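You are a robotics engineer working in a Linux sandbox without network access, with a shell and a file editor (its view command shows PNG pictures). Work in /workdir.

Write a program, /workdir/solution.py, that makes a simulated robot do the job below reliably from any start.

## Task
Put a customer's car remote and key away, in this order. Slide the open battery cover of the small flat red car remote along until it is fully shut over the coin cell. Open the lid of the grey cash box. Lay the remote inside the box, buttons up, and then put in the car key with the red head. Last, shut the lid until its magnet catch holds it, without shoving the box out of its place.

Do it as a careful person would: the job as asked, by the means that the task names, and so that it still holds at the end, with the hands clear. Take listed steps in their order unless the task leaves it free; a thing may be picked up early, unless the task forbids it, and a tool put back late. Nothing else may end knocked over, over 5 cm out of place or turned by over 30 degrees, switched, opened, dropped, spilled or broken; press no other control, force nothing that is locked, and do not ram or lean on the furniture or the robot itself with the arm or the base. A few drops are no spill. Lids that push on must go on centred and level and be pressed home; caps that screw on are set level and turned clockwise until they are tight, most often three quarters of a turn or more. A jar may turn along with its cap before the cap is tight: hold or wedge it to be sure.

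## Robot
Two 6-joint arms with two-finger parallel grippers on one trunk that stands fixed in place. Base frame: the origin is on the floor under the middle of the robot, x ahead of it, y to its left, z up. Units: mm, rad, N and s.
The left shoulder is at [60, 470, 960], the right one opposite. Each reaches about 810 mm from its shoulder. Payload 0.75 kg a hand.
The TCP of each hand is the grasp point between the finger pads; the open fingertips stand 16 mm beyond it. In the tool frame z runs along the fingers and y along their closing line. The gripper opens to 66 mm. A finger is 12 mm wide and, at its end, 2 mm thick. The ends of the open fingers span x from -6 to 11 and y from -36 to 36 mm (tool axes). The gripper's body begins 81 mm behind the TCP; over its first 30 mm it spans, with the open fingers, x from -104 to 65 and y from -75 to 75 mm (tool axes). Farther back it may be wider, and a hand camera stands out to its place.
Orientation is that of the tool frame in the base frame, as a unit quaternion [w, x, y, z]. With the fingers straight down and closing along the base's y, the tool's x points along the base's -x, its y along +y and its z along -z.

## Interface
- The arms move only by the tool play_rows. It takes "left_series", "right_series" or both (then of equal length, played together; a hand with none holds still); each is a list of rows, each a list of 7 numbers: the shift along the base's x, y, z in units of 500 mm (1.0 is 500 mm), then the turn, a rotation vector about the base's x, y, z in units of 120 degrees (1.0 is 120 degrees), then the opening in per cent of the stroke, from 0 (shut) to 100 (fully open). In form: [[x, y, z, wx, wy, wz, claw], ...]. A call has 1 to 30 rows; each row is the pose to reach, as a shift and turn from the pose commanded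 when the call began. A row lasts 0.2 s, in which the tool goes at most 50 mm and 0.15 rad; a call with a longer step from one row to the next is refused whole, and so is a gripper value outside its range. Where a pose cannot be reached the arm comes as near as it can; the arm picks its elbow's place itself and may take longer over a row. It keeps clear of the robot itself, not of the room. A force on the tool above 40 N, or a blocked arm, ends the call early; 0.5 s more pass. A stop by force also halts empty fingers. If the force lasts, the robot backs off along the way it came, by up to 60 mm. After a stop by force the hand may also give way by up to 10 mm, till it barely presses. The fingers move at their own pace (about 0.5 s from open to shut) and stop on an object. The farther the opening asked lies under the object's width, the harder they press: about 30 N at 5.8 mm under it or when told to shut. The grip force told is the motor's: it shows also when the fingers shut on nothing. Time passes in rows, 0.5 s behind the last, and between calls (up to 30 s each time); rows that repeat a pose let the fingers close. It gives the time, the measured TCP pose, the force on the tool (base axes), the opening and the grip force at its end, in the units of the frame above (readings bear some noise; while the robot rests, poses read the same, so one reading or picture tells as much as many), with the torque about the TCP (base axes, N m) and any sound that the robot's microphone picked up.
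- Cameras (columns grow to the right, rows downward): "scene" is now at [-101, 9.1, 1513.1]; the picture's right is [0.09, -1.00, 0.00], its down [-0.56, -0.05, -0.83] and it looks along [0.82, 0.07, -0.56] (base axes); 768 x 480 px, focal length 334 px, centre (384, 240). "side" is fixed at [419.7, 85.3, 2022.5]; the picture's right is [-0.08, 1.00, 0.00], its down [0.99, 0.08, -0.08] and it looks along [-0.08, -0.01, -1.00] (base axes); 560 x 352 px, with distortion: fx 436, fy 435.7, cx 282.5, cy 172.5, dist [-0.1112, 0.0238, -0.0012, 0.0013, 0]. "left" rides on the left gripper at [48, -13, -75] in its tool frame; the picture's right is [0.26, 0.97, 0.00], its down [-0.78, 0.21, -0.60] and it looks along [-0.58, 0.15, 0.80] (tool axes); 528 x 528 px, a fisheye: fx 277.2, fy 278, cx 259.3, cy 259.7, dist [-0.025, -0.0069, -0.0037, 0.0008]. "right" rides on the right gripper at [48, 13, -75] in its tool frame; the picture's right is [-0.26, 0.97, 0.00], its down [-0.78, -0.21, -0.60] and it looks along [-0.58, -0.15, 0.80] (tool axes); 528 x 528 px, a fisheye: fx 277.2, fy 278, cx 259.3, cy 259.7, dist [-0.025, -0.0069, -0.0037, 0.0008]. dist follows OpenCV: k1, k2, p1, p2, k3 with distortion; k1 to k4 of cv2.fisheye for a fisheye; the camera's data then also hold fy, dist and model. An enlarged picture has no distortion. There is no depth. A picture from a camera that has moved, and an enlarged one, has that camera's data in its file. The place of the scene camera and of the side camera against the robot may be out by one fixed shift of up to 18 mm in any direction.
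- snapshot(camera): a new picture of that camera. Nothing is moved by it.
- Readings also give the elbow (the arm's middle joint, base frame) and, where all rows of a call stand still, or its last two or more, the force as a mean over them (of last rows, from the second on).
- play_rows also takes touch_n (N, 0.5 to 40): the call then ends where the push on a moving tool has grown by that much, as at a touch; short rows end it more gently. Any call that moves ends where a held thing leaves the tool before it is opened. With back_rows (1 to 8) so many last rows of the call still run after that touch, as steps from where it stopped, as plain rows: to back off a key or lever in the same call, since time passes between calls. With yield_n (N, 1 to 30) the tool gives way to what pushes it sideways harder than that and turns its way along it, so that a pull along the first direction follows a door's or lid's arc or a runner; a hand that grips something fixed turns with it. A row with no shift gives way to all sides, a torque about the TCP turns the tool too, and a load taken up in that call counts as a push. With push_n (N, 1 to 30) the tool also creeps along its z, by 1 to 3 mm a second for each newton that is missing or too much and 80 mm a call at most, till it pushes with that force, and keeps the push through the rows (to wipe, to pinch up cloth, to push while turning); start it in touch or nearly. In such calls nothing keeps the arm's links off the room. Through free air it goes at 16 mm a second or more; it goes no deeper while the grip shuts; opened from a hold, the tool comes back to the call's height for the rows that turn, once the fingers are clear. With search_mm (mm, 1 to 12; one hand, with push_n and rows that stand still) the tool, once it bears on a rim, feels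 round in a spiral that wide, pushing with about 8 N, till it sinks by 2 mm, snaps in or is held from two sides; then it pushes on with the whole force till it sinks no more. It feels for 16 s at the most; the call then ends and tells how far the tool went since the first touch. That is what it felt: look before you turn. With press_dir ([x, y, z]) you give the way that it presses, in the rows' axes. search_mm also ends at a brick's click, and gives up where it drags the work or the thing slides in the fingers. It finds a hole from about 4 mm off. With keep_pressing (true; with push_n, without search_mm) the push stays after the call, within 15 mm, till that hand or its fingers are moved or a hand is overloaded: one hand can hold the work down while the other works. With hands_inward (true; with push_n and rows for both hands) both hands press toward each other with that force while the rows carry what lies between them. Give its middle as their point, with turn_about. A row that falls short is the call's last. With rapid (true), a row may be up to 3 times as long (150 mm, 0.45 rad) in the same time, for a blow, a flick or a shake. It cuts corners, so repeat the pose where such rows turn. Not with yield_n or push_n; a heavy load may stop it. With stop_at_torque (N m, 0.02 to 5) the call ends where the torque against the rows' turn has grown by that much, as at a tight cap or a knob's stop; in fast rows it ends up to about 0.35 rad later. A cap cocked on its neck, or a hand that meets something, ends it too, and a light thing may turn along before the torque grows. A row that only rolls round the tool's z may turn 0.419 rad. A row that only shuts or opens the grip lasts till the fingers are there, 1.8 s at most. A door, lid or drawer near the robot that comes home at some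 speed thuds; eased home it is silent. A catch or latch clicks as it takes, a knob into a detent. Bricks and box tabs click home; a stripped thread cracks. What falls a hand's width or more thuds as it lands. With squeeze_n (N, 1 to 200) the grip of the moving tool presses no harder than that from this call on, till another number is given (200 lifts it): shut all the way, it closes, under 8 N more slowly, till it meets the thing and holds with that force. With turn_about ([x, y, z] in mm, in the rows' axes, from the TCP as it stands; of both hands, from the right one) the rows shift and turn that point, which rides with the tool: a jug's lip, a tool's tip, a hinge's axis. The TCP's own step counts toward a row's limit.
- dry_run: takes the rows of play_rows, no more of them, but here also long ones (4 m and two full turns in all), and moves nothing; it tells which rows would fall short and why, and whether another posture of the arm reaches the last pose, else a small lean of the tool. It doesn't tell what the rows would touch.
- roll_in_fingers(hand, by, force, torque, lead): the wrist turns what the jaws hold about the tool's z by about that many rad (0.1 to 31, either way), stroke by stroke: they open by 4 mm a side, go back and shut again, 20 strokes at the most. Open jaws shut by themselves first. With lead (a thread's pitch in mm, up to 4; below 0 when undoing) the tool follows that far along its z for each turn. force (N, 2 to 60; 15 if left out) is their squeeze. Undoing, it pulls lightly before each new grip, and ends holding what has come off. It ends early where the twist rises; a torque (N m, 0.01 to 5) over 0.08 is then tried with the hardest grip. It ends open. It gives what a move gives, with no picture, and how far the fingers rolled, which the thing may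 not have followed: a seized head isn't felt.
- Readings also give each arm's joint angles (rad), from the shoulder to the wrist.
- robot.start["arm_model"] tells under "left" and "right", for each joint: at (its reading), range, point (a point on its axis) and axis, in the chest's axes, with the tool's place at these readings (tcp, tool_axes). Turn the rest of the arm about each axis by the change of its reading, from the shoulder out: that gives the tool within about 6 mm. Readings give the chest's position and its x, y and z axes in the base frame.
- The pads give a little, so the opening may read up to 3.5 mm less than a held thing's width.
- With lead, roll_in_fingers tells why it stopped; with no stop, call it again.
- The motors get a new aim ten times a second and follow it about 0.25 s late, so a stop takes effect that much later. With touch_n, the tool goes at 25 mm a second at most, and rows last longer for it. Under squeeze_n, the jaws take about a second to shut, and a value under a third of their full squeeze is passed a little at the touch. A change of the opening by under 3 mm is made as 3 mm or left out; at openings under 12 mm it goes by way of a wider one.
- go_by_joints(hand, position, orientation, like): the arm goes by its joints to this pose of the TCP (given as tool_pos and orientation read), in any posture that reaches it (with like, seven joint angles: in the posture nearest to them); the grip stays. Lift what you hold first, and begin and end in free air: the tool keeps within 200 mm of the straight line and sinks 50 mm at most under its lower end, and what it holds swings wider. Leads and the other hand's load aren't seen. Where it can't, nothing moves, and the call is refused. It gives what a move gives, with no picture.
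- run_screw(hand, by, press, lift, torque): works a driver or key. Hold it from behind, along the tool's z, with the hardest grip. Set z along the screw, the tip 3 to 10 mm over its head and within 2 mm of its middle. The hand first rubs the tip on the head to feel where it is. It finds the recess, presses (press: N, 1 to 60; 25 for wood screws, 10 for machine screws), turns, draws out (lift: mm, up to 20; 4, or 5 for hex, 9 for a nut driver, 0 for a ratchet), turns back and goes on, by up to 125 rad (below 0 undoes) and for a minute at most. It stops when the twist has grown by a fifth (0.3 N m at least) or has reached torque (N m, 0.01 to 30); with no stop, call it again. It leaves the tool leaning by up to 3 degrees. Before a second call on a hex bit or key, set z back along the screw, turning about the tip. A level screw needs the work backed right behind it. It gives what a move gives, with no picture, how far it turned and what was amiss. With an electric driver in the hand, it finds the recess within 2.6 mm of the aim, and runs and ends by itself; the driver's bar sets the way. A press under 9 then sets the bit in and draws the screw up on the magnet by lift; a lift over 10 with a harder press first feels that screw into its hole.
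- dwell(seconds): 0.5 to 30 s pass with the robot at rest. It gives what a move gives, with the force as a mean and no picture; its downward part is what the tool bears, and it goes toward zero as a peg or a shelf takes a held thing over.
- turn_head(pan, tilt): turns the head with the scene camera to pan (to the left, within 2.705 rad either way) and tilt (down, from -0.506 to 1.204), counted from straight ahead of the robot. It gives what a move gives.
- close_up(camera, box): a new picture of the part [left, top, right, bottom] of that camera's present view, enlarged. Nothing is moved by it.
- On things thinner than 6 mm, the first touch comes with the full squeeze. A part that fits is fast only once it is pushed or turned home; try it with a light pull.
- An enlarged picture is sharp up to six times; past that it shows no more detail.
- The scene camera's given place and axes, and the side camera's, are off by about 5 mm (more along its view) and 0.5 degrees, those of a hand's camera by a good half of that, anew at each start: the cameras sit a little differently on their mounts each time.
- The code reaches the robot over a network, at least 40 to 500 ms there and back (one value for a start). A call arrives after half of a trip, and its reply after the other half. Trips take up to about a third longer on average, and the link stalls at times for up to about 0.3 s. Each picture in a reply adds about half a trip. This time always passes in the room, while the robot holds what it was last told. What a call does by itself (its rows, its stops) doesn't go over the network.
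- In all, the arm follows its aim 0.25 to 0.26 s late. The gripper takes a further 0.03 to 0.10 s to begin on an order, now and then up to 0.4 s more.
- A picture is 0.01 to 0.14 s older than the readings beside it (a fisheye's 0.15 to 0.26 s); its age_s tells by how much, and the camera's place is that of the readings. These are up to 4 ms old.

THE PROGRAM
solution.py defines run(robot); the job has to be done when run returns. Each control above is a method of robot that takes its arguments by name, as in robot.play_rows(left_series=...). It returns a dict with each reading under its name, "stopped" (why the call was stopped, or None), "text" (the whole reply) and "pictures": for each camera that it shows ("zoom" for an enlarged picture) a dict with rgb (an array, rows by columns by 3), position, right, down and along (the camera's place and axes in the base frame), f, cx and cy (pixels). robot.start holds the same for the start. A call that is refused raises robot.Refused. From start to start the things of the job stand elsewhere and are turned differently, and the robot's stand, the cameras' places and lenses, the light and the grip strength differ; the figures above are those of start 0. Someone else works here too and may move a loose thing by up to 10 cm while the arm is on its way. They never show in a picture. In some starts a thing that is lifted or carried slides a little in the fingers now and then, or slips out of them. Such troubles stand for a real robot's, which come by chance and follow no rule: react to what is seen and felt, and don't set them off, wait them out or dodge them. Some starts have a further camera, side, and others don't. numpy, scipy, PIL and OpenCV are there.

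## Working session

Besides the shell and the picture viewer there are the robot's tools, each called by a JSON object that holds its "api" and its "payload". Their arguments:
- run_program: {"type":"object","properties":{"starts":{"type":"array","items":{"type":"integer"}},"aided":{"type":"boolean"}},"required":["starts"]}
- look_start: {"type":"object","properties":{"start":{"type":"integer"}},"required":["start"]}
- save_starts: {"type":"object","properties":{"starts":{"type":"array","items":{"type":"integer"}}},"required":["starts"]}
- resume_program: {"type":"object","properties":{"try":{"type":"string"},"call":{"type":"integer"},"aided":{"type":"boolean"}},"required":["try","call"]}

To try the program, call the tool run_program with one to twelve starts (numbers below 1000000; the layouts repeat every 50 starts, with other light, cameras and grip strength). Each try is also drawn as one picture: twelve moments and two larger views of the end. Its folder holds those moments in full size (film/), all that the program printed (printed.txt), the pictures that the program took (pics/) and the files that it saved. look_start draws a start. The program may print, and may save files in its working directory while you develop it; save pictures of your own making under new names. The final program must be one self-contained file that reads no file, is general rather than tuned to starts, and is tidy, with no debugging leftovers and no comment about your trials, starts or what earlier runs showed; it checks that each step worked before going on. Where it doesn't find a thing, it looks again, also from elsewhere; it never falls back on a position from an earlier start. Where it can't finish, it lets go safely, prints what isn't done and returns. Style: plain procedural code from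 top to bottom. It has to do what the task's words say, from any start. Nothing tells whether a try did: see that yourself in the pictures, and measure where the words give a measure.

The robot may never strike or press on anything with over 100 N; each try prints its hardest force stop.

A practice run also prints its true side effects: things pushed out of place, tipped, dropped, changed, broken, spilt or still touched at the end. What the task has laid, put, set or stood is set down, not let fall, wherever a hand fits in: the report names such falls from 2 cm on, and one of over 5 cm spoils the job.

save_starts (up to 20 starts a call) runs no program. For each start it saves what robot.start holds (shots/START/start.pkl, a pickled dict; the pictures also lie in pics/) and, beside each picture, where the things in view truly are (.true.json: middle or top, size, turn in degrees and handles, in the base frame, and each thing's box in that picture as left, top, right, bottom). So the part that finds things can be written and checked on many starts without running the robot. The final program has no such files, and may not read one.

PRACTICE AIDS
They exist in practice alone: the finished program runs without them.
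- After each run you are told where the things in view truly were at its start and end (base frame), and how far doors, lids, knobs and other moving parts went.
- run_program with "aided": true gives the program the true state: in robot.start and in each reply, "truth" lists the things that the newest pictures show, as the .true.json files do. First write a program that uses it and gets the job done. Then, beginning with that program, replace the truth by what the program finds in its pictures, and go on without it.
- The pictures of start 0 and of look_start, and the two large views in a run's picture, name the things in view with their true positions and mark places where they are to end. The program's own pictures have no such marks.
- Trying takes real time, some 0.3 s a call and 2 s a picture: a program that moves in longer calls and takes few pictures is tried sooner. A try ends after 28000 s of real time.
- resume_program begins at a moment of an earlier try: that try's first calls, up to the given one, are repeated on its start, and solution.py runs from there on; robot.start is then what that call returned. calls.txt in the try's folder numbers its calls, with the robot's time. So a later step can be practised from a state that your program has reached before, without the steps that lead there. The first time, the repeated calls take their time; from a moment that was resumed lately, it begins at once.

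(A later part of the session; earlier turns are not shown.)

```bash
cd /workdir && ls && ls dev src && wc -l src/*.py && cat src/a_head.py src/b_arm.py
```

```text
__pycache__
dev
mk.sh
mkdev.sh
mkres.sh
pics
runs
shots
solution.py
src
start0
tab.py
v
dev:
base.py
e1.py
e10.py
e11.py
e12.py
e13.py
e14.py
e15.py
e16.py
e17.py
e2.py
e3.py
e4.py
e5.py
e6.py
e7.py
e8.py
e9.py
exp.py
fit.py
hand.py
harness.py
kin.py
lib.py
mont.py
mot.py
off.py
p1.py
p2.py
p3.py
p4.py
p5.py
rect.py
see.py
sub.py
t1.py
t10.py
t11.py
t12.py
t13.py
t14.py
t15.py
t16.py
t17.py
t18.py
t19.py
t2.py
t20.py
t21.py
t22.py
t23.py
t24.py
t25.py
t26.py
t3.py
t4.py
t5.py
t6.py
t7.py
t8.py
t9.py
truth.py
vs.py
w.py
x1.py
x2.py
x3.py
x4.py
x5.py
x6.py
x7.py
x8.py

src:
a_head.py
b_arm.py
c_see.py
d_find.py
e_1move.py
e_2cover.py
e_3lid.py
e_4stow.py
e_5job.py
  124 src/a_head.py
  283 src/b_arm.py
  343 src/c_see.py
  133 src/d_find.py
  228 src/e_1move.py
   56 src/e_2cover.py
  224 src/e_3lid.py
   35 src/e_4stow.py
   63 src/e_5job.py
 1489 total
"""Shut the remote's battery cover, lay remote and key in the cash box, shut the box.

Units are mm, rad and N. The pose of a hand is that of the point midway between its
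fingertips. The pose of a thing is the middle of its underside and its axes.
"""
import itertools
import re
from types import SimpleNamespace

import cv2
import numpy as np
from scipy.ndimage import gaussian_filter, gaussian_filter1d, map_coordinates
from scipy.optimize import least_squares
from scipy.spatial.transform import Rotation

EX, EY, UP = np.eye(3)
DEG = np.pi / 180
NO_FORCE, NO_LOAD = np.zeros(3), np.zeros((0, 4))
HANDS = ("left", "right")
OTHER = {"left": "right", "right": "left"}

# The arms. Joint angles are: swing, upper arm from upright, elbow, forearm roll, wrist, tool roll.
SHOULDER = {"left": np.array([60.0, 470, 960]), "right": np.array([60.0, -470, 960])}
UPPER_ARM, FOREARM, WRIST_TO_TCP = 305.9, 300.0, 200.0
JOINT_LOW = np.array([-2.9, -1.2, 0.3, -2.9, 0.25, -2.97])
JOINT_HIGH = np.array([2.9, 1.39, 2.75, 2.9, 2.12, 2.97])
STIFFNESS = np.array([150.0, 150, 270, 40, 40, 20]) * 1000
HOME = np.array([0.0, -0.14, 1.39, 0.0, 1.89, 0.0])
STROKE = 66.0

# A finger and the rest of the hand as balls (x, y, z, radius) in tool axes, from the fingertip.
FINGER_BALLS = np.array([
    (3.5, 1, -1.5, 1.5), (-3.5, 1, -1.5, 1.5), (4, 4, -15, 4.5), (-6, 4, -15, 4.5), (4, 8, -30, 8), (-8, 8, -30, 8),
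    (10, 11, -50, 11), (-11, 11, -50, 11), (16, 13, -70, 12), (-16, 13, -70, 12), (11, 13, -88, 12), (-11, 13, -88, 12)])
HAND_BALLS = np.array(
    [(x, y, -109, 14) for x in (-12, 10) for y in (-62, -37, -12, 12, 37, 62)]
    + [(x, y, z, r) for x, z, r in ((54, -100, 13), (33, -104, 7), (-82, -150, 15), (-103, -139, 15)) for y in (-12, 12)]
    + [(-52, 0, -148, 16), (-3, 0, -145, 32), (-3, 0, -185, 32), (0, 0, -216, 35)], float)
FOREARM_BALLS = np.array([(50, 40), (100, 40), (150, 28), (200, 28), (250, 30), (300, 40)], float)

# The bench and the things. The box's y points to its hinge, the remote's to its coin cell,
# the key's x along its blade from the middle of its head.
BENCH = 880.0
BOX_X, BOX_Y, RIM, LID_TOP, FLOOR = 125.0, 84.0, 53.5, 80.0, 4.0
HINGE = np.array([0.0, 86.5, 54.0])
LID_STOP = 105 * DEG
TAB_X, TAB_Z = 35.0, 56.0
LOCK, LOCK_RADIUS = np.array([0.0, -86, 31.5]), 10.8
HEIGHT = {"remote": 13.0, "key": 7.0}
WIDTH = {"remote": 40.0, "key": 26.0, "box": 9.0}
BLOCK = {"remote": ((0, -5, 9), (20, 45, 9)), "key": ((20, 0, 3.5), (39, 13, 3.5))}

# How the lid is worked: the press on the rim, the angle at which the hands take over from each other,
# and how far the fingers reach in past its side edge.
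HOLD_FORCE, AJAR, CAGE_DEPTH = 16.0, 14 * DEG, 30.0

# The height at which things are carried, and what a detour has to save in the costs of the plans.
CARRY, DETOUR = 78.0, 6.0

S = SimpleNamespace()


class Stuck(Exception):
    """A step that can't be finished."""


# ---------------------------------------------------------------- geometry

def vec(*values):
    return np.array(values, float)


def norm(v):
    return np.linalg.norm(v, axis=-1)


def unit(v):
    return v / (norm(v)[..., None] + 1e-12)


def turn(rotvec):
    return Rotation.from_rotvec(rotvec).as_matrix()


def rotvec_of(axes):
    return Rotation.from_matrix(axes).as_rotvec()


def about(axis, angle):
    """Rotation matrices about the x, y or z axis (0, 1 or 2), for any shape of angle."""
    i, j = (axis + 1) % 3, (axis + 2) % 3
    m = np.zeros(np.shape(angle) + (3, 3))
    m[..., axis, axis] = 1
    m[..., i, i] = m[..., j, j] = np.cos(angle)
    m[..., j, i] = np.sin(angle)
    m[..., i, j] = -np.sin(angle)
    return m


def apply(axes, v):
    return (axes @ np.asarray(v, float)[..., None])[..., 0]


def tool_axes(along, closing):
    """Tool axes with the fingers along one direction, closing as near as can be along another."""
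    z = unit(along)
    y = unit(closing - z * np.sum(z * closing, -1, keepdims=True))
    return np.stack(np.broadcast_arrays(np.cross(y, z), y, z), -1)


def yaw_of(axes):
    return np.arctan2(axes[1, 0] - axes[0, 1], axes[0, 0] + axes[1, 1])


def on_lid(points, angle):
    """Where points of the shut lid lie in the box's frame with the lid opened by angle."""
    return HINGE + apply(about(0, -np.asarray(angle)), np.asarray(points, float) - HINGE)


def combinations(*choices):
    """One array for each of the choices, which together run through all combinations."""
    return np.array(list(itertools.product(*choices)), float).T


# ---------------------------------------------------------------- moving the arms

def joints_for(hand, tip, axes):
    """Joint angles for fingertip poses; where one is out of reach the elbow comes out straight."""
    wrist = tip - apply(axes, S.tip[hand] + WRIST_TO_TCP * UP) - SHOULDER[hand]
    swing = np.arctan2(wrist[..., 1], wrist[..., 0])
    lean = np.arctan2(norm(wrist[..., :2]), wrist[..., 2])
    d = np.clip(norm(wrist), 10, UPPER_ARM + FOREARM - 0.05)
    upper = lean - np.arccos((UPPER_ARM ** 2 + d * d - FOREARM ** 2) / (2 * UPPER_ARM * d))
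    lower = lean + np.arccos((FOREARM ** 2 + d * d - UPPER_ARM ** 2) / (2 * FOREARM * d))
    m = about(1, -lower) @ about(2, -swing) @ axes
    return np.stack([swing, upper, lower - upper, np.arctan2(m[..., 1, 2], m[..., 0, 2]),
                     np.arccos(np.clip(m[..., 2, 2], -1, 1)), np.arctan2(m[..., 2, 1], -m[..., 2, 0])], -1)


def links(hand, q):
    """Elbow, wrist and tool axes at these joint angles."""
    base = about(2, q[..., 0])
    lower = base @ about(1, q[..., 1] + q[..., 2])
    elbow = SHOULDER[hand] + UPPER_ARM * (base @ about(1, q[..., 1]))[..., 2]
    return elbow, elbow + FOREARM * lower[..., 2], lower @ about(2, q[..., 3]) @ about(1, q[..., 4]) @ about(2, q[..., 5])


def pose_at(hand, q):
    _, wrist, axes = links(hand, q)
    return wrist + apply(axes, S.tip[hand] + WRIST_TO_TCP * UP), axes


def tcp_pose(hand, tip, axes):
    return tip - axes @ S.tip[hand], axes


def read_pose(hand):
    w, x, y, z = S.reply[hand + "_orientation"]
    axes = Rotation.from_quat([x, y, z, w]).as_matrix()
    return vec(*S.reply[hand + "_tool_pos"]) + axes @ S.tip[hand], axes


def read_tip(hand):
    return read_pose(hand)[0]


def read_joints(hand):
    return joints_for(hand, *read_pose(hand))


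def read_width(hand):
    return S.reply[hand + "_width"]


def between(start, goals, step, turn_step):
    """Poses (tip, axes, opening) through the goals, no farther apart than the steps."""
    poses = []
    for goal in goals:
        (p, axes, width), (p2, axes2, width2) = start, goal
        w = rotvec_of(axes2 @ axes.T)
        n = int(max(norm(p2 - p) / step, norm(w) / turn_step)) + 1
        poses += [(p + (p2 - p) * k, turn(w * k) @ axes, width + (width2 - width) * k) for k in np.arange(1, n + 1) / n]
        start = goal
    return poses


def play(hand, joints, widths, hold, rapid):
    """Commands these joint angles and openings, one a row. False if the robot stopped early."""
    pace = 3 if rapid else 1
    poses = between(S.command[hand], zip(*tcp_pose(hand, *pose_at(hand, joints)), widths), 48 * pace, 0.145 * pace)
    poses += poses[-1:] * hold
    while poses:
        p0, axes0, _ = begun = S.command[hand]
        count = 1
        while count < min(30, len(poses)) and norm(rotvec_of(poses[count][1] @ axes0.T)) < 2:
            count += 1
        part, poses = poses[:count], poses[count:]
        rows = [np.r_[(p - p0) / 500, rotvec_of(a @ axes0.T) / (120 * DEG), min(100 * w / STROKE, 100) * (w > 12)].tolist()
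                for p, a, w in part]
        S.reply = S.robot.play_rows(**{hand + "_series": rows}, rapid=rapid)
        S.heard += " " + str(S.reply.get("heard"))
        S.command[hand] = part[-1]
        short = re.search(r"out of reach.*?row (\d+).*?short by ([\d.]+) mm", S.reply["text"])
        if S.reply["stopped"] and "commanded pose" in S.reply["stopped"]:
            for each in HANDS:
                S.command[each], S.force[each] = (*tcp_pose(each, *read_pose(each)), S.command[each][2]), NO_FORCE
            return False
        if short:
            last, (p, axes, width) = ([begun] + part)[int(short[1]) - 1:int(short[1]) + 1]
            S.command[hand] = (p - float(short[2]) * unit(p - last[0]), axes, width)
            return False
    return True


def give(hand, q, force):
    """How far the soft joints must be commanded past q for the fingertips to push with force."""
    moved = pose_at(hand, q[..., None, :] + 1e-4 * np.eye(6))[0] - pose_at(hand, q)[0][..., None, :]
    return apply(moved / 1e-4, force) / STIFFNESS


def learn_lag(hand, before, command, direction, moving):
    """Updates each joint's sag and friction from where it came to rest (a Kalman step)."""
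    lag, spread = S.lag[hand]
    now = read_joints(hand)
    travelled = np.abs(now - before)
    for j in range(6):
        spread[j] += np.diag([(0.01 * travelled[[1, 2, 4, j]].sum()) ** 2 + 1e-7, 1e-7])
        if moving[j] and direction[j] * (now[j] - before[j]) > 0.006:
            h = vec(1, -direction[j])
            gain = spread[j] @ h / (h @ spread[j] @ h + 2e-6)
            lag[j] += gain * np.clip(now[j] - command[j] - h @ lag[j], -0.015, 0.015)
            spread[j] -= np.outer(gain, h @ spread[j])


def follow(hand, joints, widths, force=None, hold=1, rapid=False):
    """Runs through joint angles, commanding past them for sag, friction and the force wanted.

    Without a force the move is taken to be through free air, and the lag is learnt from it.
    """
    lag = S.lag[hand][0]
    before = read_joints(hand)
    joints = np.unwrap(np.vstack([before, joints]), axis=0)[1:]
    change = joints - np.vstack([before, before, before, joints])[:len(joints)]
    direction = np.sign(change) * (np.abs(change) > 0.001)
    wanted = NO_FORCE if force is None else force
    share = np.minimum(np.arange(1, len(joints) + 1) / min(len(joints), 4), 1)[:, None]
    forces = S.force[hand] + (wanted - S.force[hand]) * share
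    command = joints - lag[:, 0] + direction * lag[:, 1] + give(hand, joints, forces)
    command = np.clip(command, JOINT_LOW - (0, 0, 0.18, 0.1, 0.2, 0.06), JOINT_HIGH + (0, 0.02, 0.05, 0.1, 0.06, 0.06))
    S.force[hand] = wanted
    done = play(hand, command, widths, hold, rapid)
    if done and force is None:
        learn_lag(hand, before, command[-1], direction[-1], np.abs(change[-1]) > 0.006)
    return done


def in_frame(hand):
    """The pose of a hand in the frame of the thing that it works on."""
    (place, frame), (tip, axes) = S.frame[hand], read_pose(hand)
    return (tip - place) @ frame, frame.T @ S.tilt[hand].T @ axes


def move(hand, goals, step, force=None, hold=1, turn_step=0.09):
    """Moves the fingertips in straight lines through goals (tip, axes, opening), step mm a row.

    Goals and force are given in the frame of the thing that the hand works on.
    """
    place, frame = S.frame[hand]
    start = (*read_pose(hand), S.command[hand][2])
    goals = [(place + frame @ tip, S.tilt[hand] @ frame @ axes, width) for tip, axes, width in goals]
    tips, axes, widths = map(np.array, zip(*between(start, goals, step, turn_step)))
    return follow(hand, joints_for(hand, tips, axes), widths, None if force is None else frame @ force, hold, step > 50)


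def stay(hand, width, rows, force=NO_FORCE):
    """Keeps the fingertips where they are, with the joints relaxed, while opening and force change."""
    widths = np.linspace(S.command[hand][2], width, rows + 1)[1:]
    return follow(hand, np.tile(read_joints(hand), (rows, 1)), widths, S.frame[hand][1] @ force, 2)


def shift(hand, by, step):
    """Moves the fingertips by a vector from where they are, out of whatever they touch."""
    tip, axes = in_frame(hand)
    return move(hand, [(tip + by, axes, S.command[hand][2])], step, NO_FORCE)


# ---------------------------------------------------------------- keeping clear

def arm_balls(hand, q, width):
    """Middles and radii of the balls that make up an arm, and how far each lies behind the fingertips."""
    elbow, wrist, axes = links(hand, q)
    balls = np.vstack([FINGER_BALLS, FINGER_BALLS * [1, -1, 1, 1], HAND_BALLS, S.load[hand]])
    side = np.r_[np.repeat([0.5, -0.5], len(FINGER_BALLS)), np.zeros(len(balls) - 2 * len(FINGER_BALLS))]
    local = balls[:, :3] + np.asarray(width)[..., None, None] * side[:, None] * EY + S.tip[hand] + WRIST_TO_TCP * UP
    middles = wrist[..., None, :] + local @ np.swapaxes(axes, -1, -2)
    forearm = wrist[..., None, :] + FOREARM_BALLS[:, :1] * unit(elbow - wrist)[..., None, :]
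    return (np.concatenate([middles, forearm], -2), np.r_[balls[:, 3], FOREARM_BALLS[:, 1]],
            np.r_[np.abs(balls[:, 2]), np.full(len(FOREARM_BALLS), 216.0)])


def blocks(lid=None, without=()):
    """What stands on the bench as blocks (middle, axes, half size), with the lid at this angle."""
    lid = S.lid if lid is None else lid
    found = [(vec(1000, 0, BENCH), np.eye(3), vec(290, 2000, 110))]
    for name, (place, axes) in S.things.items():
        if name in without:
            continue
        if name != "box":
            found.append((place + axes @ BLOCK[name][0], axes, vec(*BLOCK[name][1])))
            continue
        for side in (1, -1):
            found.append((place + axes @ vec(side * (BOX_X - 4), 0, RIM / 2), axes, vec(4, BOX_Y, RIM / 2)))
            found.append((place + axes @ vec(0, side * (BOX_Y - 4), RIM / 2), axes, vec(BOX_X, 4, RIM / 2)))
        for middle, half in (((0, 0, 67), (BOX_X, BOX_Y, 13)), ((0, 0, 85), (54, 4, 5)), ((0, -87, 60), (TAB_X, 4, 4))):
            found.append((place + axes @ on_lid(middle, lid), axes @ about(0, -lid), vec(*half)))
    return found


def gap_to(points, obstacles):
    gap = np.full(points.shape[:-1], np.inf)
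    for middle, axes, half in obstacles:
        beyond = np.abs((points - middle) @ axes) - half
        gap = np.minimum(gap, norm(np.maximum(beyond, 0)) + np.minimum(beyond.max(-1), 0))
    return gap


def clearance(hand, q, width, obstacles, other=None, touching=0.0):
    """The least gap round the arm, as a share of the gap that each of its parts should keep.

    The last touching mm of the fingers are left out; other is the other arm's joint angles.
    """
    middles, radii, behind = arm_balls(hand, q, width)
    gap = gap_to(middles, obstacles) - radii
    if other is not None:
        theirs, their_radii, _ = arm_balls(OTHER[hand], other, STROKE / 2)
        apart = np.sum(middles ** 2, -1)[..., None] - 2 * middles @ theirs.T + np.sum(theirs ** 2, -1)
        gap = np.minimum(gap, (np.sqrt(np.maximum(apart, 0)) - their_radii).min(-1) - radii - 12)
    above = middles[..., 2] - radii - BENCH - np.where(behind > 80, 6, -3)
    return (np.minimum(gap, above) / (3 + 0.09 * behind))[..., behind > touching].min(-1)


def strain(q):
    """A cost for joint angles near their limits and for a stretched arm, very high past the limits."""
    inside = np.minimum(q - JOINT_LOW, JOINT_HIGH - q)
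    cost = np.sum(np.maximum(0.3 - inside, 0) ** 2, -1) * 12 + np.maximum(1.1 - q[..., 2], 0) ** 2 * 8
    return cost + 100 * np.sum((inside < 0) * (1 - inside), -1)


def crowding(clear):
    """A cost for a small clearance, very high where the arm may well touch."""
    return np.maximum(1.6 - clear, 0) ** 2 * 2 + 100 * (clear < 0.3)


def joints_at(hand, name, tips, axes):
    """Joint angles for poses given in a thing's frame."""
    place, frame = S.things[name]
    return joints_for(hand, place + tips @ frame.T, frame @ axes)


def path_cost(hand, q, width, obstacles, other=None, touching=0.0):
    """Cost of runs of joint angles; the last but one axis runs along each."""
    cost = strain(q).max(-1) + 100 * (np.abs(np.diff(q, axis=-2)).max((-1, -2)) > 1.2)
    worth = cost < cost.min() + 30
    width = np.broadcast_to(width, q.shape[:-1])
    cost[worth] += crowding(clearance(hand, q[worth], width[worth], obstacles, other, touching).min(-1))
    cost[~worth] += 100
    return cost


def varied(cost):
    """Costs with some chance added after a failed attempt, so that the next goes another way."""
    return cost + S.chance.random(np.shape(cost)) * min(S.attempt, 2)


def travel(hand, goal, width, obstacles=None):
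    """Takes a hand through free air to these joint angles, bulging its way as far as is needed to keep clear."""
    start = read_joints(hand)
    swing, rise, draw, abrupt = combinations((0, -0.3, 0.3), (0, 0.1, 0.2, 0.35, 0.55, 0.8), (0, 0.3, 0.7), (2.5, 6))
    bulge = np.column_stack([swing, -rise - draw / 2, draw, 0 * draw, 0 * draw, 0 * draw])
    t = np.linspace(0, 1, 25)
    progress = np.clip(0.5 + (t - 0.5) * (1 + abrupt[:, None] / 20), 0, 1)
    ways = start + progress[..., None] * (goal - start) + np.minimum(abrupt[:, None] * np.minimum(t, 1 - t), 1)[..., None] * bulge[:, None]
    clear = clearance(hand, ways, width, obstacles or blocks(), read_joints(OTHER[hand]))
    crowded = np.maximum(np.minimum(3, np.minimum(clear[:, :1] + 12 * t, clear[:, -1:] + 12 * (1 - t))) - clear, 0) ** 2
    inside = np.all((ways[..., :3] > JOINT_LOW[:3]) & (ways[..., :3] < JOINT_HIGH[:3]) | (bulge[:, None, :3] == 0), (1, 2))
    way = ways[np.argmin(crowded.max(1) + 2 * rise + np.abs(swing) + draw + 100 * ~inside)]
    rows = np.r_[0, np.cumsum(np.max(np.abs(np.diff(way, axis=0)) / vec(0.07, 0.07, 0.09, 0.13, 0.13, 0.14), 1) + 1e-6)]
    at = np.linspace(0, rows[-1], int(rows[-1] * (1.6 if len(S.load[hand]) else 1)) + 3)[1:]
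    joints = np.column_stack([np.interp(at, rows, q) for q in way.T])
    return follow(hand, joints, np.linspace(S.command[hand][2], width, len(joints)), hold=2)


def go_home(hand):
    """Takes a hand out of the way, clear of the lid whether that is open or shut."""
    if np.abs(read_joints(hand) - HOME).max() > 0.1:
        travel(hand, HOME, STROKE, blocks() + blocks(0.0 if S.lid else None))
    tip, axes = pose_at(hand, HOME)
    if 25 < norm(read_tip(hand) - tip) < 120:
        place, (x, y, z, w) = tcp_pose(hand, tip, axes)[0], Rotation.from_matrix(axes).as_quat().tolist()
        S.reply = S.robot.go_by_joints(hand=hand, position=place.tolist(), orientation=[w, x, y, z])
        S.command[hand] = (place, axes, S.command[hand][2])


def approach(hand, name, tip, axes, width):
    """Travels to a pose in a thing's frame, and makes that the thing which the hand works on."""
    S.frame[hand], S.tilt[hand] = S.things[name], np.eye(3)
    return travel(hand, joints_at(hand, name, tip, axes), width)
```

```bash
cd /workdir && cat src/e_1move.py src/e_2cover.py
```

```text
# ---------------------------------------------------------------- ways of handling a thing

def ways_at(point, axes, width, cost):
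    """Ways of setting the fingertips on a point of a thing, one for each of the axes.

    The fingertips' lowest corner comes to the point; away is the direction in which the hand comes and goes.
    """
    return SimpleNamespace(tips=point + np.clip(axes[:, 2:, 0] * 40, -5, 5) * axes[..., 0], axes=axes, width=width,
                           away=UP - axes[..., 2] * (0.4, 0.4, 0), cost=cost)


def grips(name):
    """Ways to grip a thing across its width, or the box by the handle on its lid."""
    flip, lean = combinations((1, -1), np.arange(-45, 46, 7.5) * DEG)
    axes = tool_axes(-UP, flip[:, None] * (EX if name == "remote" else EY)) @ about(1, lean)
    return ways_at((1 + LID_TOP * (name == "box")) * UP, axes, WIDTH[name] + 16, lean ** 2)


def presses(name):
    """Ways to press on a thing's top with shut fingers."""
    swing, lean, roll = combinations(np.arange(0, 360, 30) * DEG, vec(5, 25, 42) * DEG, np.arange(0, 360, 90) * DEG)
    axes = about(2, swing) @ about(1, lean) @ tool_axes(-UP, EY) @ about(2, roll)
    return ways_at(vec(0, -55, LID_TOP) if name == "box" else HEIGHT[name] * UP, axes, 0, lean ** 2)


def pinches():
    """Ways to pinch the battery cover along the remote, with the finger at the remote's end a little lower."""
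    flip, lean = combinations((1, -1), np.arange(-40, 41, 10) * DEG)
    axes = about(1, lean) @ about(0, -7 * DEG) @ tool_axes(-UP, flip[:, None] * EY)
    return ways_at(vec(0, 22, 10), axes, 50, 3 * lean ** 2)


def way_costs(name, ways, places, turns, lid):
    """The cost of each hand, pose of a thing and way of handling it."""
    path = ways.tips[:, None] + vec(0, 40, CARRY)[:, None] * ways.away[:, None]
    tips = places[:, None, None] + apply(turns[:, None, None], path)
    axes = turns[:, None, None] @ ways.axes[:, None]
    obstacles = blocks(lid, without=(name,))
    return np.array([path_cost(hand, joints_for(hand, tips, axes), ways.width, obstacles, touching=20) + ways.cost
                     for hand in HANDS])


def cheapest(ways, cost, places, turns):
    """The plan with the least of these costs by hand, pose and way."""
    side, pose, way = np.unravel_index(np.argmin(varied(cost)), cost.shape)
    return SimpleNamespace(cost=cost[side, pose, way], hand=HANDS[side], tip=ways.tips[way], axes=ways.axes[way],
                           away=ways.away[way], place=places[pose], turn=turns[pose])


def present_pose(name):
    return S.things[name][0][None], S.things[name][1][None]


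def footprint(name, places, turns, wider=0):
    middle, half = BLOCK[name]
    spread = vec(*itertools.product(np.linspace(-1, 1, 5), np.linspace(-1, 1, 5), (0,)))
    return places[:, None] + apply(turns[:, None], middle + spread * (vec(*half) + wider))


def room_for(name, places, turns):
    return gap_to(footprint(name, places, turns), blocks(without=(name,))).min(1)


def bare(name, places, turns):
    """In which of these poses a thing would lie on bare bench, as the head's camera shows it."""
    points = footprint(name, places, turns, 14)
    warm = sample(S.view, S.view["warm"], points)
    strip = vec(*itertools.product(S.front + np.arange(20, 120, 20), range(-450, 450, 20), (BENCH,)))
    bench = np.median(sample(S.view, S.view["warm"], strip))
    known = gap_to(points, blocks()[1:]) < 22
    return (np.mean((np.abs(warm - bench) > 0.12) & ~known, 1) < 0.1) & (points[..., 0].min(1) > S.front + 6)


# ---------------------------------------------------------------- dragging and carrying

def press_on(name, plan, force):
    hand = plan.hand
    if not arrive(hand, name, plan.tip + 95 * plan.away, plan.axes, STROKE):
        return False
    move(hand, [(plan.tip + 30 * plan.away, plan.axes, 0)], 10, hold=2)
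    sight(hand, name)
    move(hand, [(plan.tip + 8 * UP, plan.axes, 0)], 6)
    return move(hand, [(plan.tip - 2 * UP, plan.axes, 0)], 3, -force * UP)


def drag(name, plan):
    """Slides a thing over the bench under the shut fingertips."""
    hand, (place, axes) = plan.hand, S.things[name]
    by = (plan.place - place) @ axes
    if not press_on(name, plan, 5):
        return False
    move(hand, [(in_frame(hand)[0] + by, plan.axes, 0)], 3, 1.3 * unit(by) - 5 * UP)
    stay(hand, 0, 3)
    return shift(hand, 60 * plan.away, 10)


def holds(hand, name):
    return abs(read_width(hand) - WIDTH[name] + 1) < 5


def take_hold(name, plan):
    """Lowers the fingertips round a thing till they touch down, and grips it."""
    hand, tip, axes, away = plan.hand, plan.tip, plan.axes, plan.away
    wide = min(WIDTH[name] + 22, STROKE)
    if not arrive(hand, name, tip + 95 * away, axes, STROKE):
        return False
    move(hand, [(tip + 35 * away, axes, wide)], 12)
    if sight(hand, name) is None and name != "box":
        return False
    move(hand, [(tip + 10 * UP, axes, wide)], 6)
    move(hand, [(tip - 3 * UP, axes, wide)], 3, -2 * UP)
    stay(hand, wide, 1, -1 * UP)
    stay(hand, max(WIDTH[name] - 10, 0), 6, -1 * UP)
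    return holds(hand, name)


def move_box(place, axes):
    """Takes some of the shut box's weight by its handle, and slides it to a pose."""
    ways, (start, start_axes) = grips("box"), S.things["box"]
    cost = way_costs("box", ways, np.array([start, place]), np.array([start_axes, axes]), 0.0).sum(1, keepdims=True)
    plan = cheapest(ways, cost, place[None], axes[None])
    hand, by, turned = plan.hand, (place - start) @ start_axes, start_axes.T @ axes
    if take_hold("box", plan):
        tip, tool = in_frame(hand)
        goal = aim = by + turned @ tip
        for _ in range(3):
            move(hand, [(aim, turned @ tool, 0)], 3, 5 * UP + 2.5 * unit(goal - in_frame(hand)[0]), turn_step=0.03)
            missed = (goal - in_frame(hand)[0]) * (1, 1, 0)
            if norm(missed) < 3:
                break
            aim = aim + 0.7 * missed
        stay(hand, 0, 2)
    let_go()
    survey(("box",))


def carry(name, plan):
    """Picks a thing up, carries it and sets it down by touch. True if it is then seen in its new place."""
    hand, tip, axes, away = plan.hand, plan.tip, plan.axes, plan.away
    if not take_hold(name, plan):
        return False
    tight = S.command[hand][2]
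    offset = S.frame[hand][0] - S.things.pop(name)[0]
    points = footprint(name, np.zeros((1, 3)), np.eye(3)[None])[0, ::2]
    S.load[hand] = np.column_stack([(points - tip) @ axes, np.full(len(points), HEIGHT[name] / 2 + 4)])
    move(hand, [(tip + 15 * UP, axes, tight), (tip + CARRY * away, axes, tight)], 10, NO_FORCE)
    box_place, box_axes = S.things["box"]
    place, turned = (plan.place - box_place) @ box_axes, box_axes.T @ plan.turn
    tip, axes, away = place + turned @ tip, turned @ axes, turned @ away
    if not holds(hand, name) or not approach(hand, "box", tip + CARRY * away, axes, tight) or not holds(hand, name):
        return False
    if place[2] < 1 or sight(hand, "box", 40, S.lid) is None:
        S.frame[hand] = (box_place + offset, box_axes)
    move(hand, [(tip + 65 * away, axes, tight), (tip + 14 * away, axes, tight)], 8, NO_FORCE)
    move(hand, [(tip - 5 * UP, axes, tight)], 3, -3 * UP)
    stay(hand, WIDTH[name] + 14, 5, -1 * UP)
    S.load[hand] = NO_LOAD
    shift(hand, 70 * away, 10)
    seen_place, seen_axes = S.frame[hand]
    S.frame[hand] = (seen_place + seen_axes @ place, seen_axes @ turned)
    if sight(hand, name, 25) is None:
        return False
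    at = box_place + box_axes @ ((S.frame[hand][0] - seen_place) @ seen_axes)
    S.things[name] = (vec(*at[:2], plan.place[2]), box_axes @ seen_axes.T @ S.frame[hand][1])
    return True


def spare_poses(name):
    """Poses to which a thing may be carried on its way: along the bench's front, or on the shut lid."""
    x, y, yaw = combinations(S.front + vec(45, 70, 100), np.arange(-400, 401, 40), np.arange(0, 360, 30) * DEG)
    places, turns = np.column_stack([x, y, BENCH + 0 * x]), about(2, yaw)
    box_place, box_axes = S.things["box"]
    outside = np.any(np.abs((places - box_place) @ box_axes)[:, :2] > (BOX_X, BOX_Y), 1)
    free = outside & (room_for(name, places, turns) > 20) & bare(name, places, turns)
    if S.lid:
        return places[free], turns[free]
    x, y, yaw = combinations((-45, 0, 45), (-42, 42), (0, np.pi))
    return (np.vstack([places[free], box_place + np.column_stack([x, y, LID_TOP + 0 * x]) @ box_axes.T]),
            np.vstack([turns[free], box_axes @ about(2, yaw + (name == "remote") * np.pi / 2)]))


def dragged_poses(name):
    """The thing's present pose, and those to which it could be dragged from there."""
    place, axes = S.things[name]
    way, far = combinations(np.arange(0, 360, 30) * DEG, (30, 55, 80))
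    by, turns = far[:, None] * about(2, way)[..., 0], np.tile(axes, (len(way), 1, 1))
    least = min(room_for(name, *present_pose(name))[0], 10)
    free = np.all([(room_for(name, place + k * by, turns) > least - 1) & bare(name, place + k * by, turns) for k in (0.3, 0.6, 1)], 0)
    free &= place[2] < BENCH + 1
    return np.vstack([place, place + by[free]]), np.vstack([axes[None], turns[free]])


def plan_detour(name, onward):
    """The first move (drag or carry, and its plan) that brings a thing to a much better place, or None.

    Onward gives the cost of what is to be done with the thing for any of its poses.
    """
    if S.things[name][0][2] < BENCH + 1 and onward(*present_pose(name))[0] < 1.5 * DETOUR:
        return None
    near = dragged_poses(name)
    places, turns = (np.vstack(pair) for pair in zip(near, spare_poses(name)))
    value = onward(places, turns) + 1000 * (places[:, 2] > BENCH + 1)
    stay_put = value[0]
    gripped = way_costs(name, grips(name), places, turns, S.lid)
    for _ in range(2):
        value = np.minimum(value, DETOUR + (gripped + (gripped + value[:, None]).min(1, keepdims=True)).min((0, 2)))
    value += 0.004 * norm(places - places[0])
    value[0] = np.inf
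    pressed = way_costs(name, presses(name), *near, S.lid)
    moves = ((carry, cheapest(grips(name), gripped[:, :1] + gripped + value[:, None], places, turns)),
             (drag, cheapest(presses(name), pressed[:, :1] + pressed + value[:len(near[0]), None], *near)))
    action, plan = min(moves, key=lambda pair: pair[1].cost)
    return (action, plan) if plan.cost + DETOUR < stay_put else None


def put_within_reach(name, onward):
    """Moves a thing out of a place where it is cramped or too far from the hand that needs it."""
    for _ in range(5):
        detour = plan_detour(name, onward)
        if detour is None:
            return
        action, plan = detour
        done = action(name, plan)
        if not done:
            let_go()
        survey(("box",) if done and action is carry else ("box", name))


# ---------------------------------------------------------------- the battery cover

def cover_gap(close, place, axes):
    """How many mm the cover stands open, told by the dark lines of its rear edge and of its three ribs."""
    place, axes = fit(close, "remote", place, axes, (2, 1, 1), vec(2, 2, 2, 0.02, 0.02, 0.02), place)[:2]
    along, gaps = np.arange(-22, 42, 0.1), np.arange(-2, 27, 0.1)
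    x, y = np.meshgrid(np.arange(-7, 7.1, 0.5), along)
    shade = sample(close, close["light"], place + np.stack([x, y, 14.5 + 0 * x], -1) @ axes.T).mean(1)
    lines = np.tanh(gaussian_filter1d(shade, 4.5, order=2) / 0.0007)
    edge, *ribs = (sign * np.interp(at - gaps, along, lines)
                   for at, sign in ((8.9, 1), (27.6, 1), (29.1, -1), (30.65, 1), (32.15, -1), (33.7, 1)))
    plain = np.abs([np.interp(at - gaps, along, lines) for at in np.arange(12, 25, 0.5)]).mean(0)
    return gaps[np.argmax(edge + np.mean(ribs, 0) - plain)]


def shut_cover():
    """Slides the cover up to its detent with a fingertip, then pinches it home against the remote's end."""
    survey(("box", "remote", "key"))
    put_within_reach("remote", lambda *poses: way_costs("remote", pinches(), *poses, 0.0).min((0, 2)))
    plan = cheapest(pinches(), way_costs("remote", pinches(), *present_pose("remote"), 0.0), *present_pose("remote"))
    hand = plan.hand

    def pose(y, z, width):
        return plan.tip + vec(0, y - 22, z - 10) + max(z - 25, 0) * (plan.away - UP), plan.axes, width

    if not arrive(hand, "remote", *pose(10, 105, STROKE)):
        return False
    for _ in range(5):
        move(hand, [pose(15, 55, STROKE)], 12)
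        picture = sight(hand, "remote", 60)
        if picture is None:
            return False
        gap = cover_gap(enlarged(picture, hand, picture["pose"][0] + 13 * UP, 55), *picture["pose"])
        if gap < 1.5:
            shift(hand, 40 * plan.away, 15)
            return True
        if gap > 8:
            move(hand, [pose(24 - gap, 30, 0)], 6, hold=3)
            if sight(hand, "remote") is None:
                return False
            move(hand, [pose(24 - gap, 20, 0)], 4)
            move(hand, [pose(24 - gap, 15, 0)], 2, -5 * UP)
            move(hand, [pose(23, 15, 0)], 3, -5 * UP)
        else:
            move(hand, [pose(22, 28, 50)], 6)
            if sight(hand, "remote") is None:
                return False
            move(hand, [pose(22, 17, 50)], 4)
            move(hand, [pose(22, 10, 50)], 2, -4 * UP)
            stay(hand, 50, 1, -5 * UP)
            stay(hand, 22, 8, -5 * UP)
            stay(hand, 46, 3)
        shift(hand, 25 * UP, 8)
    return False
```

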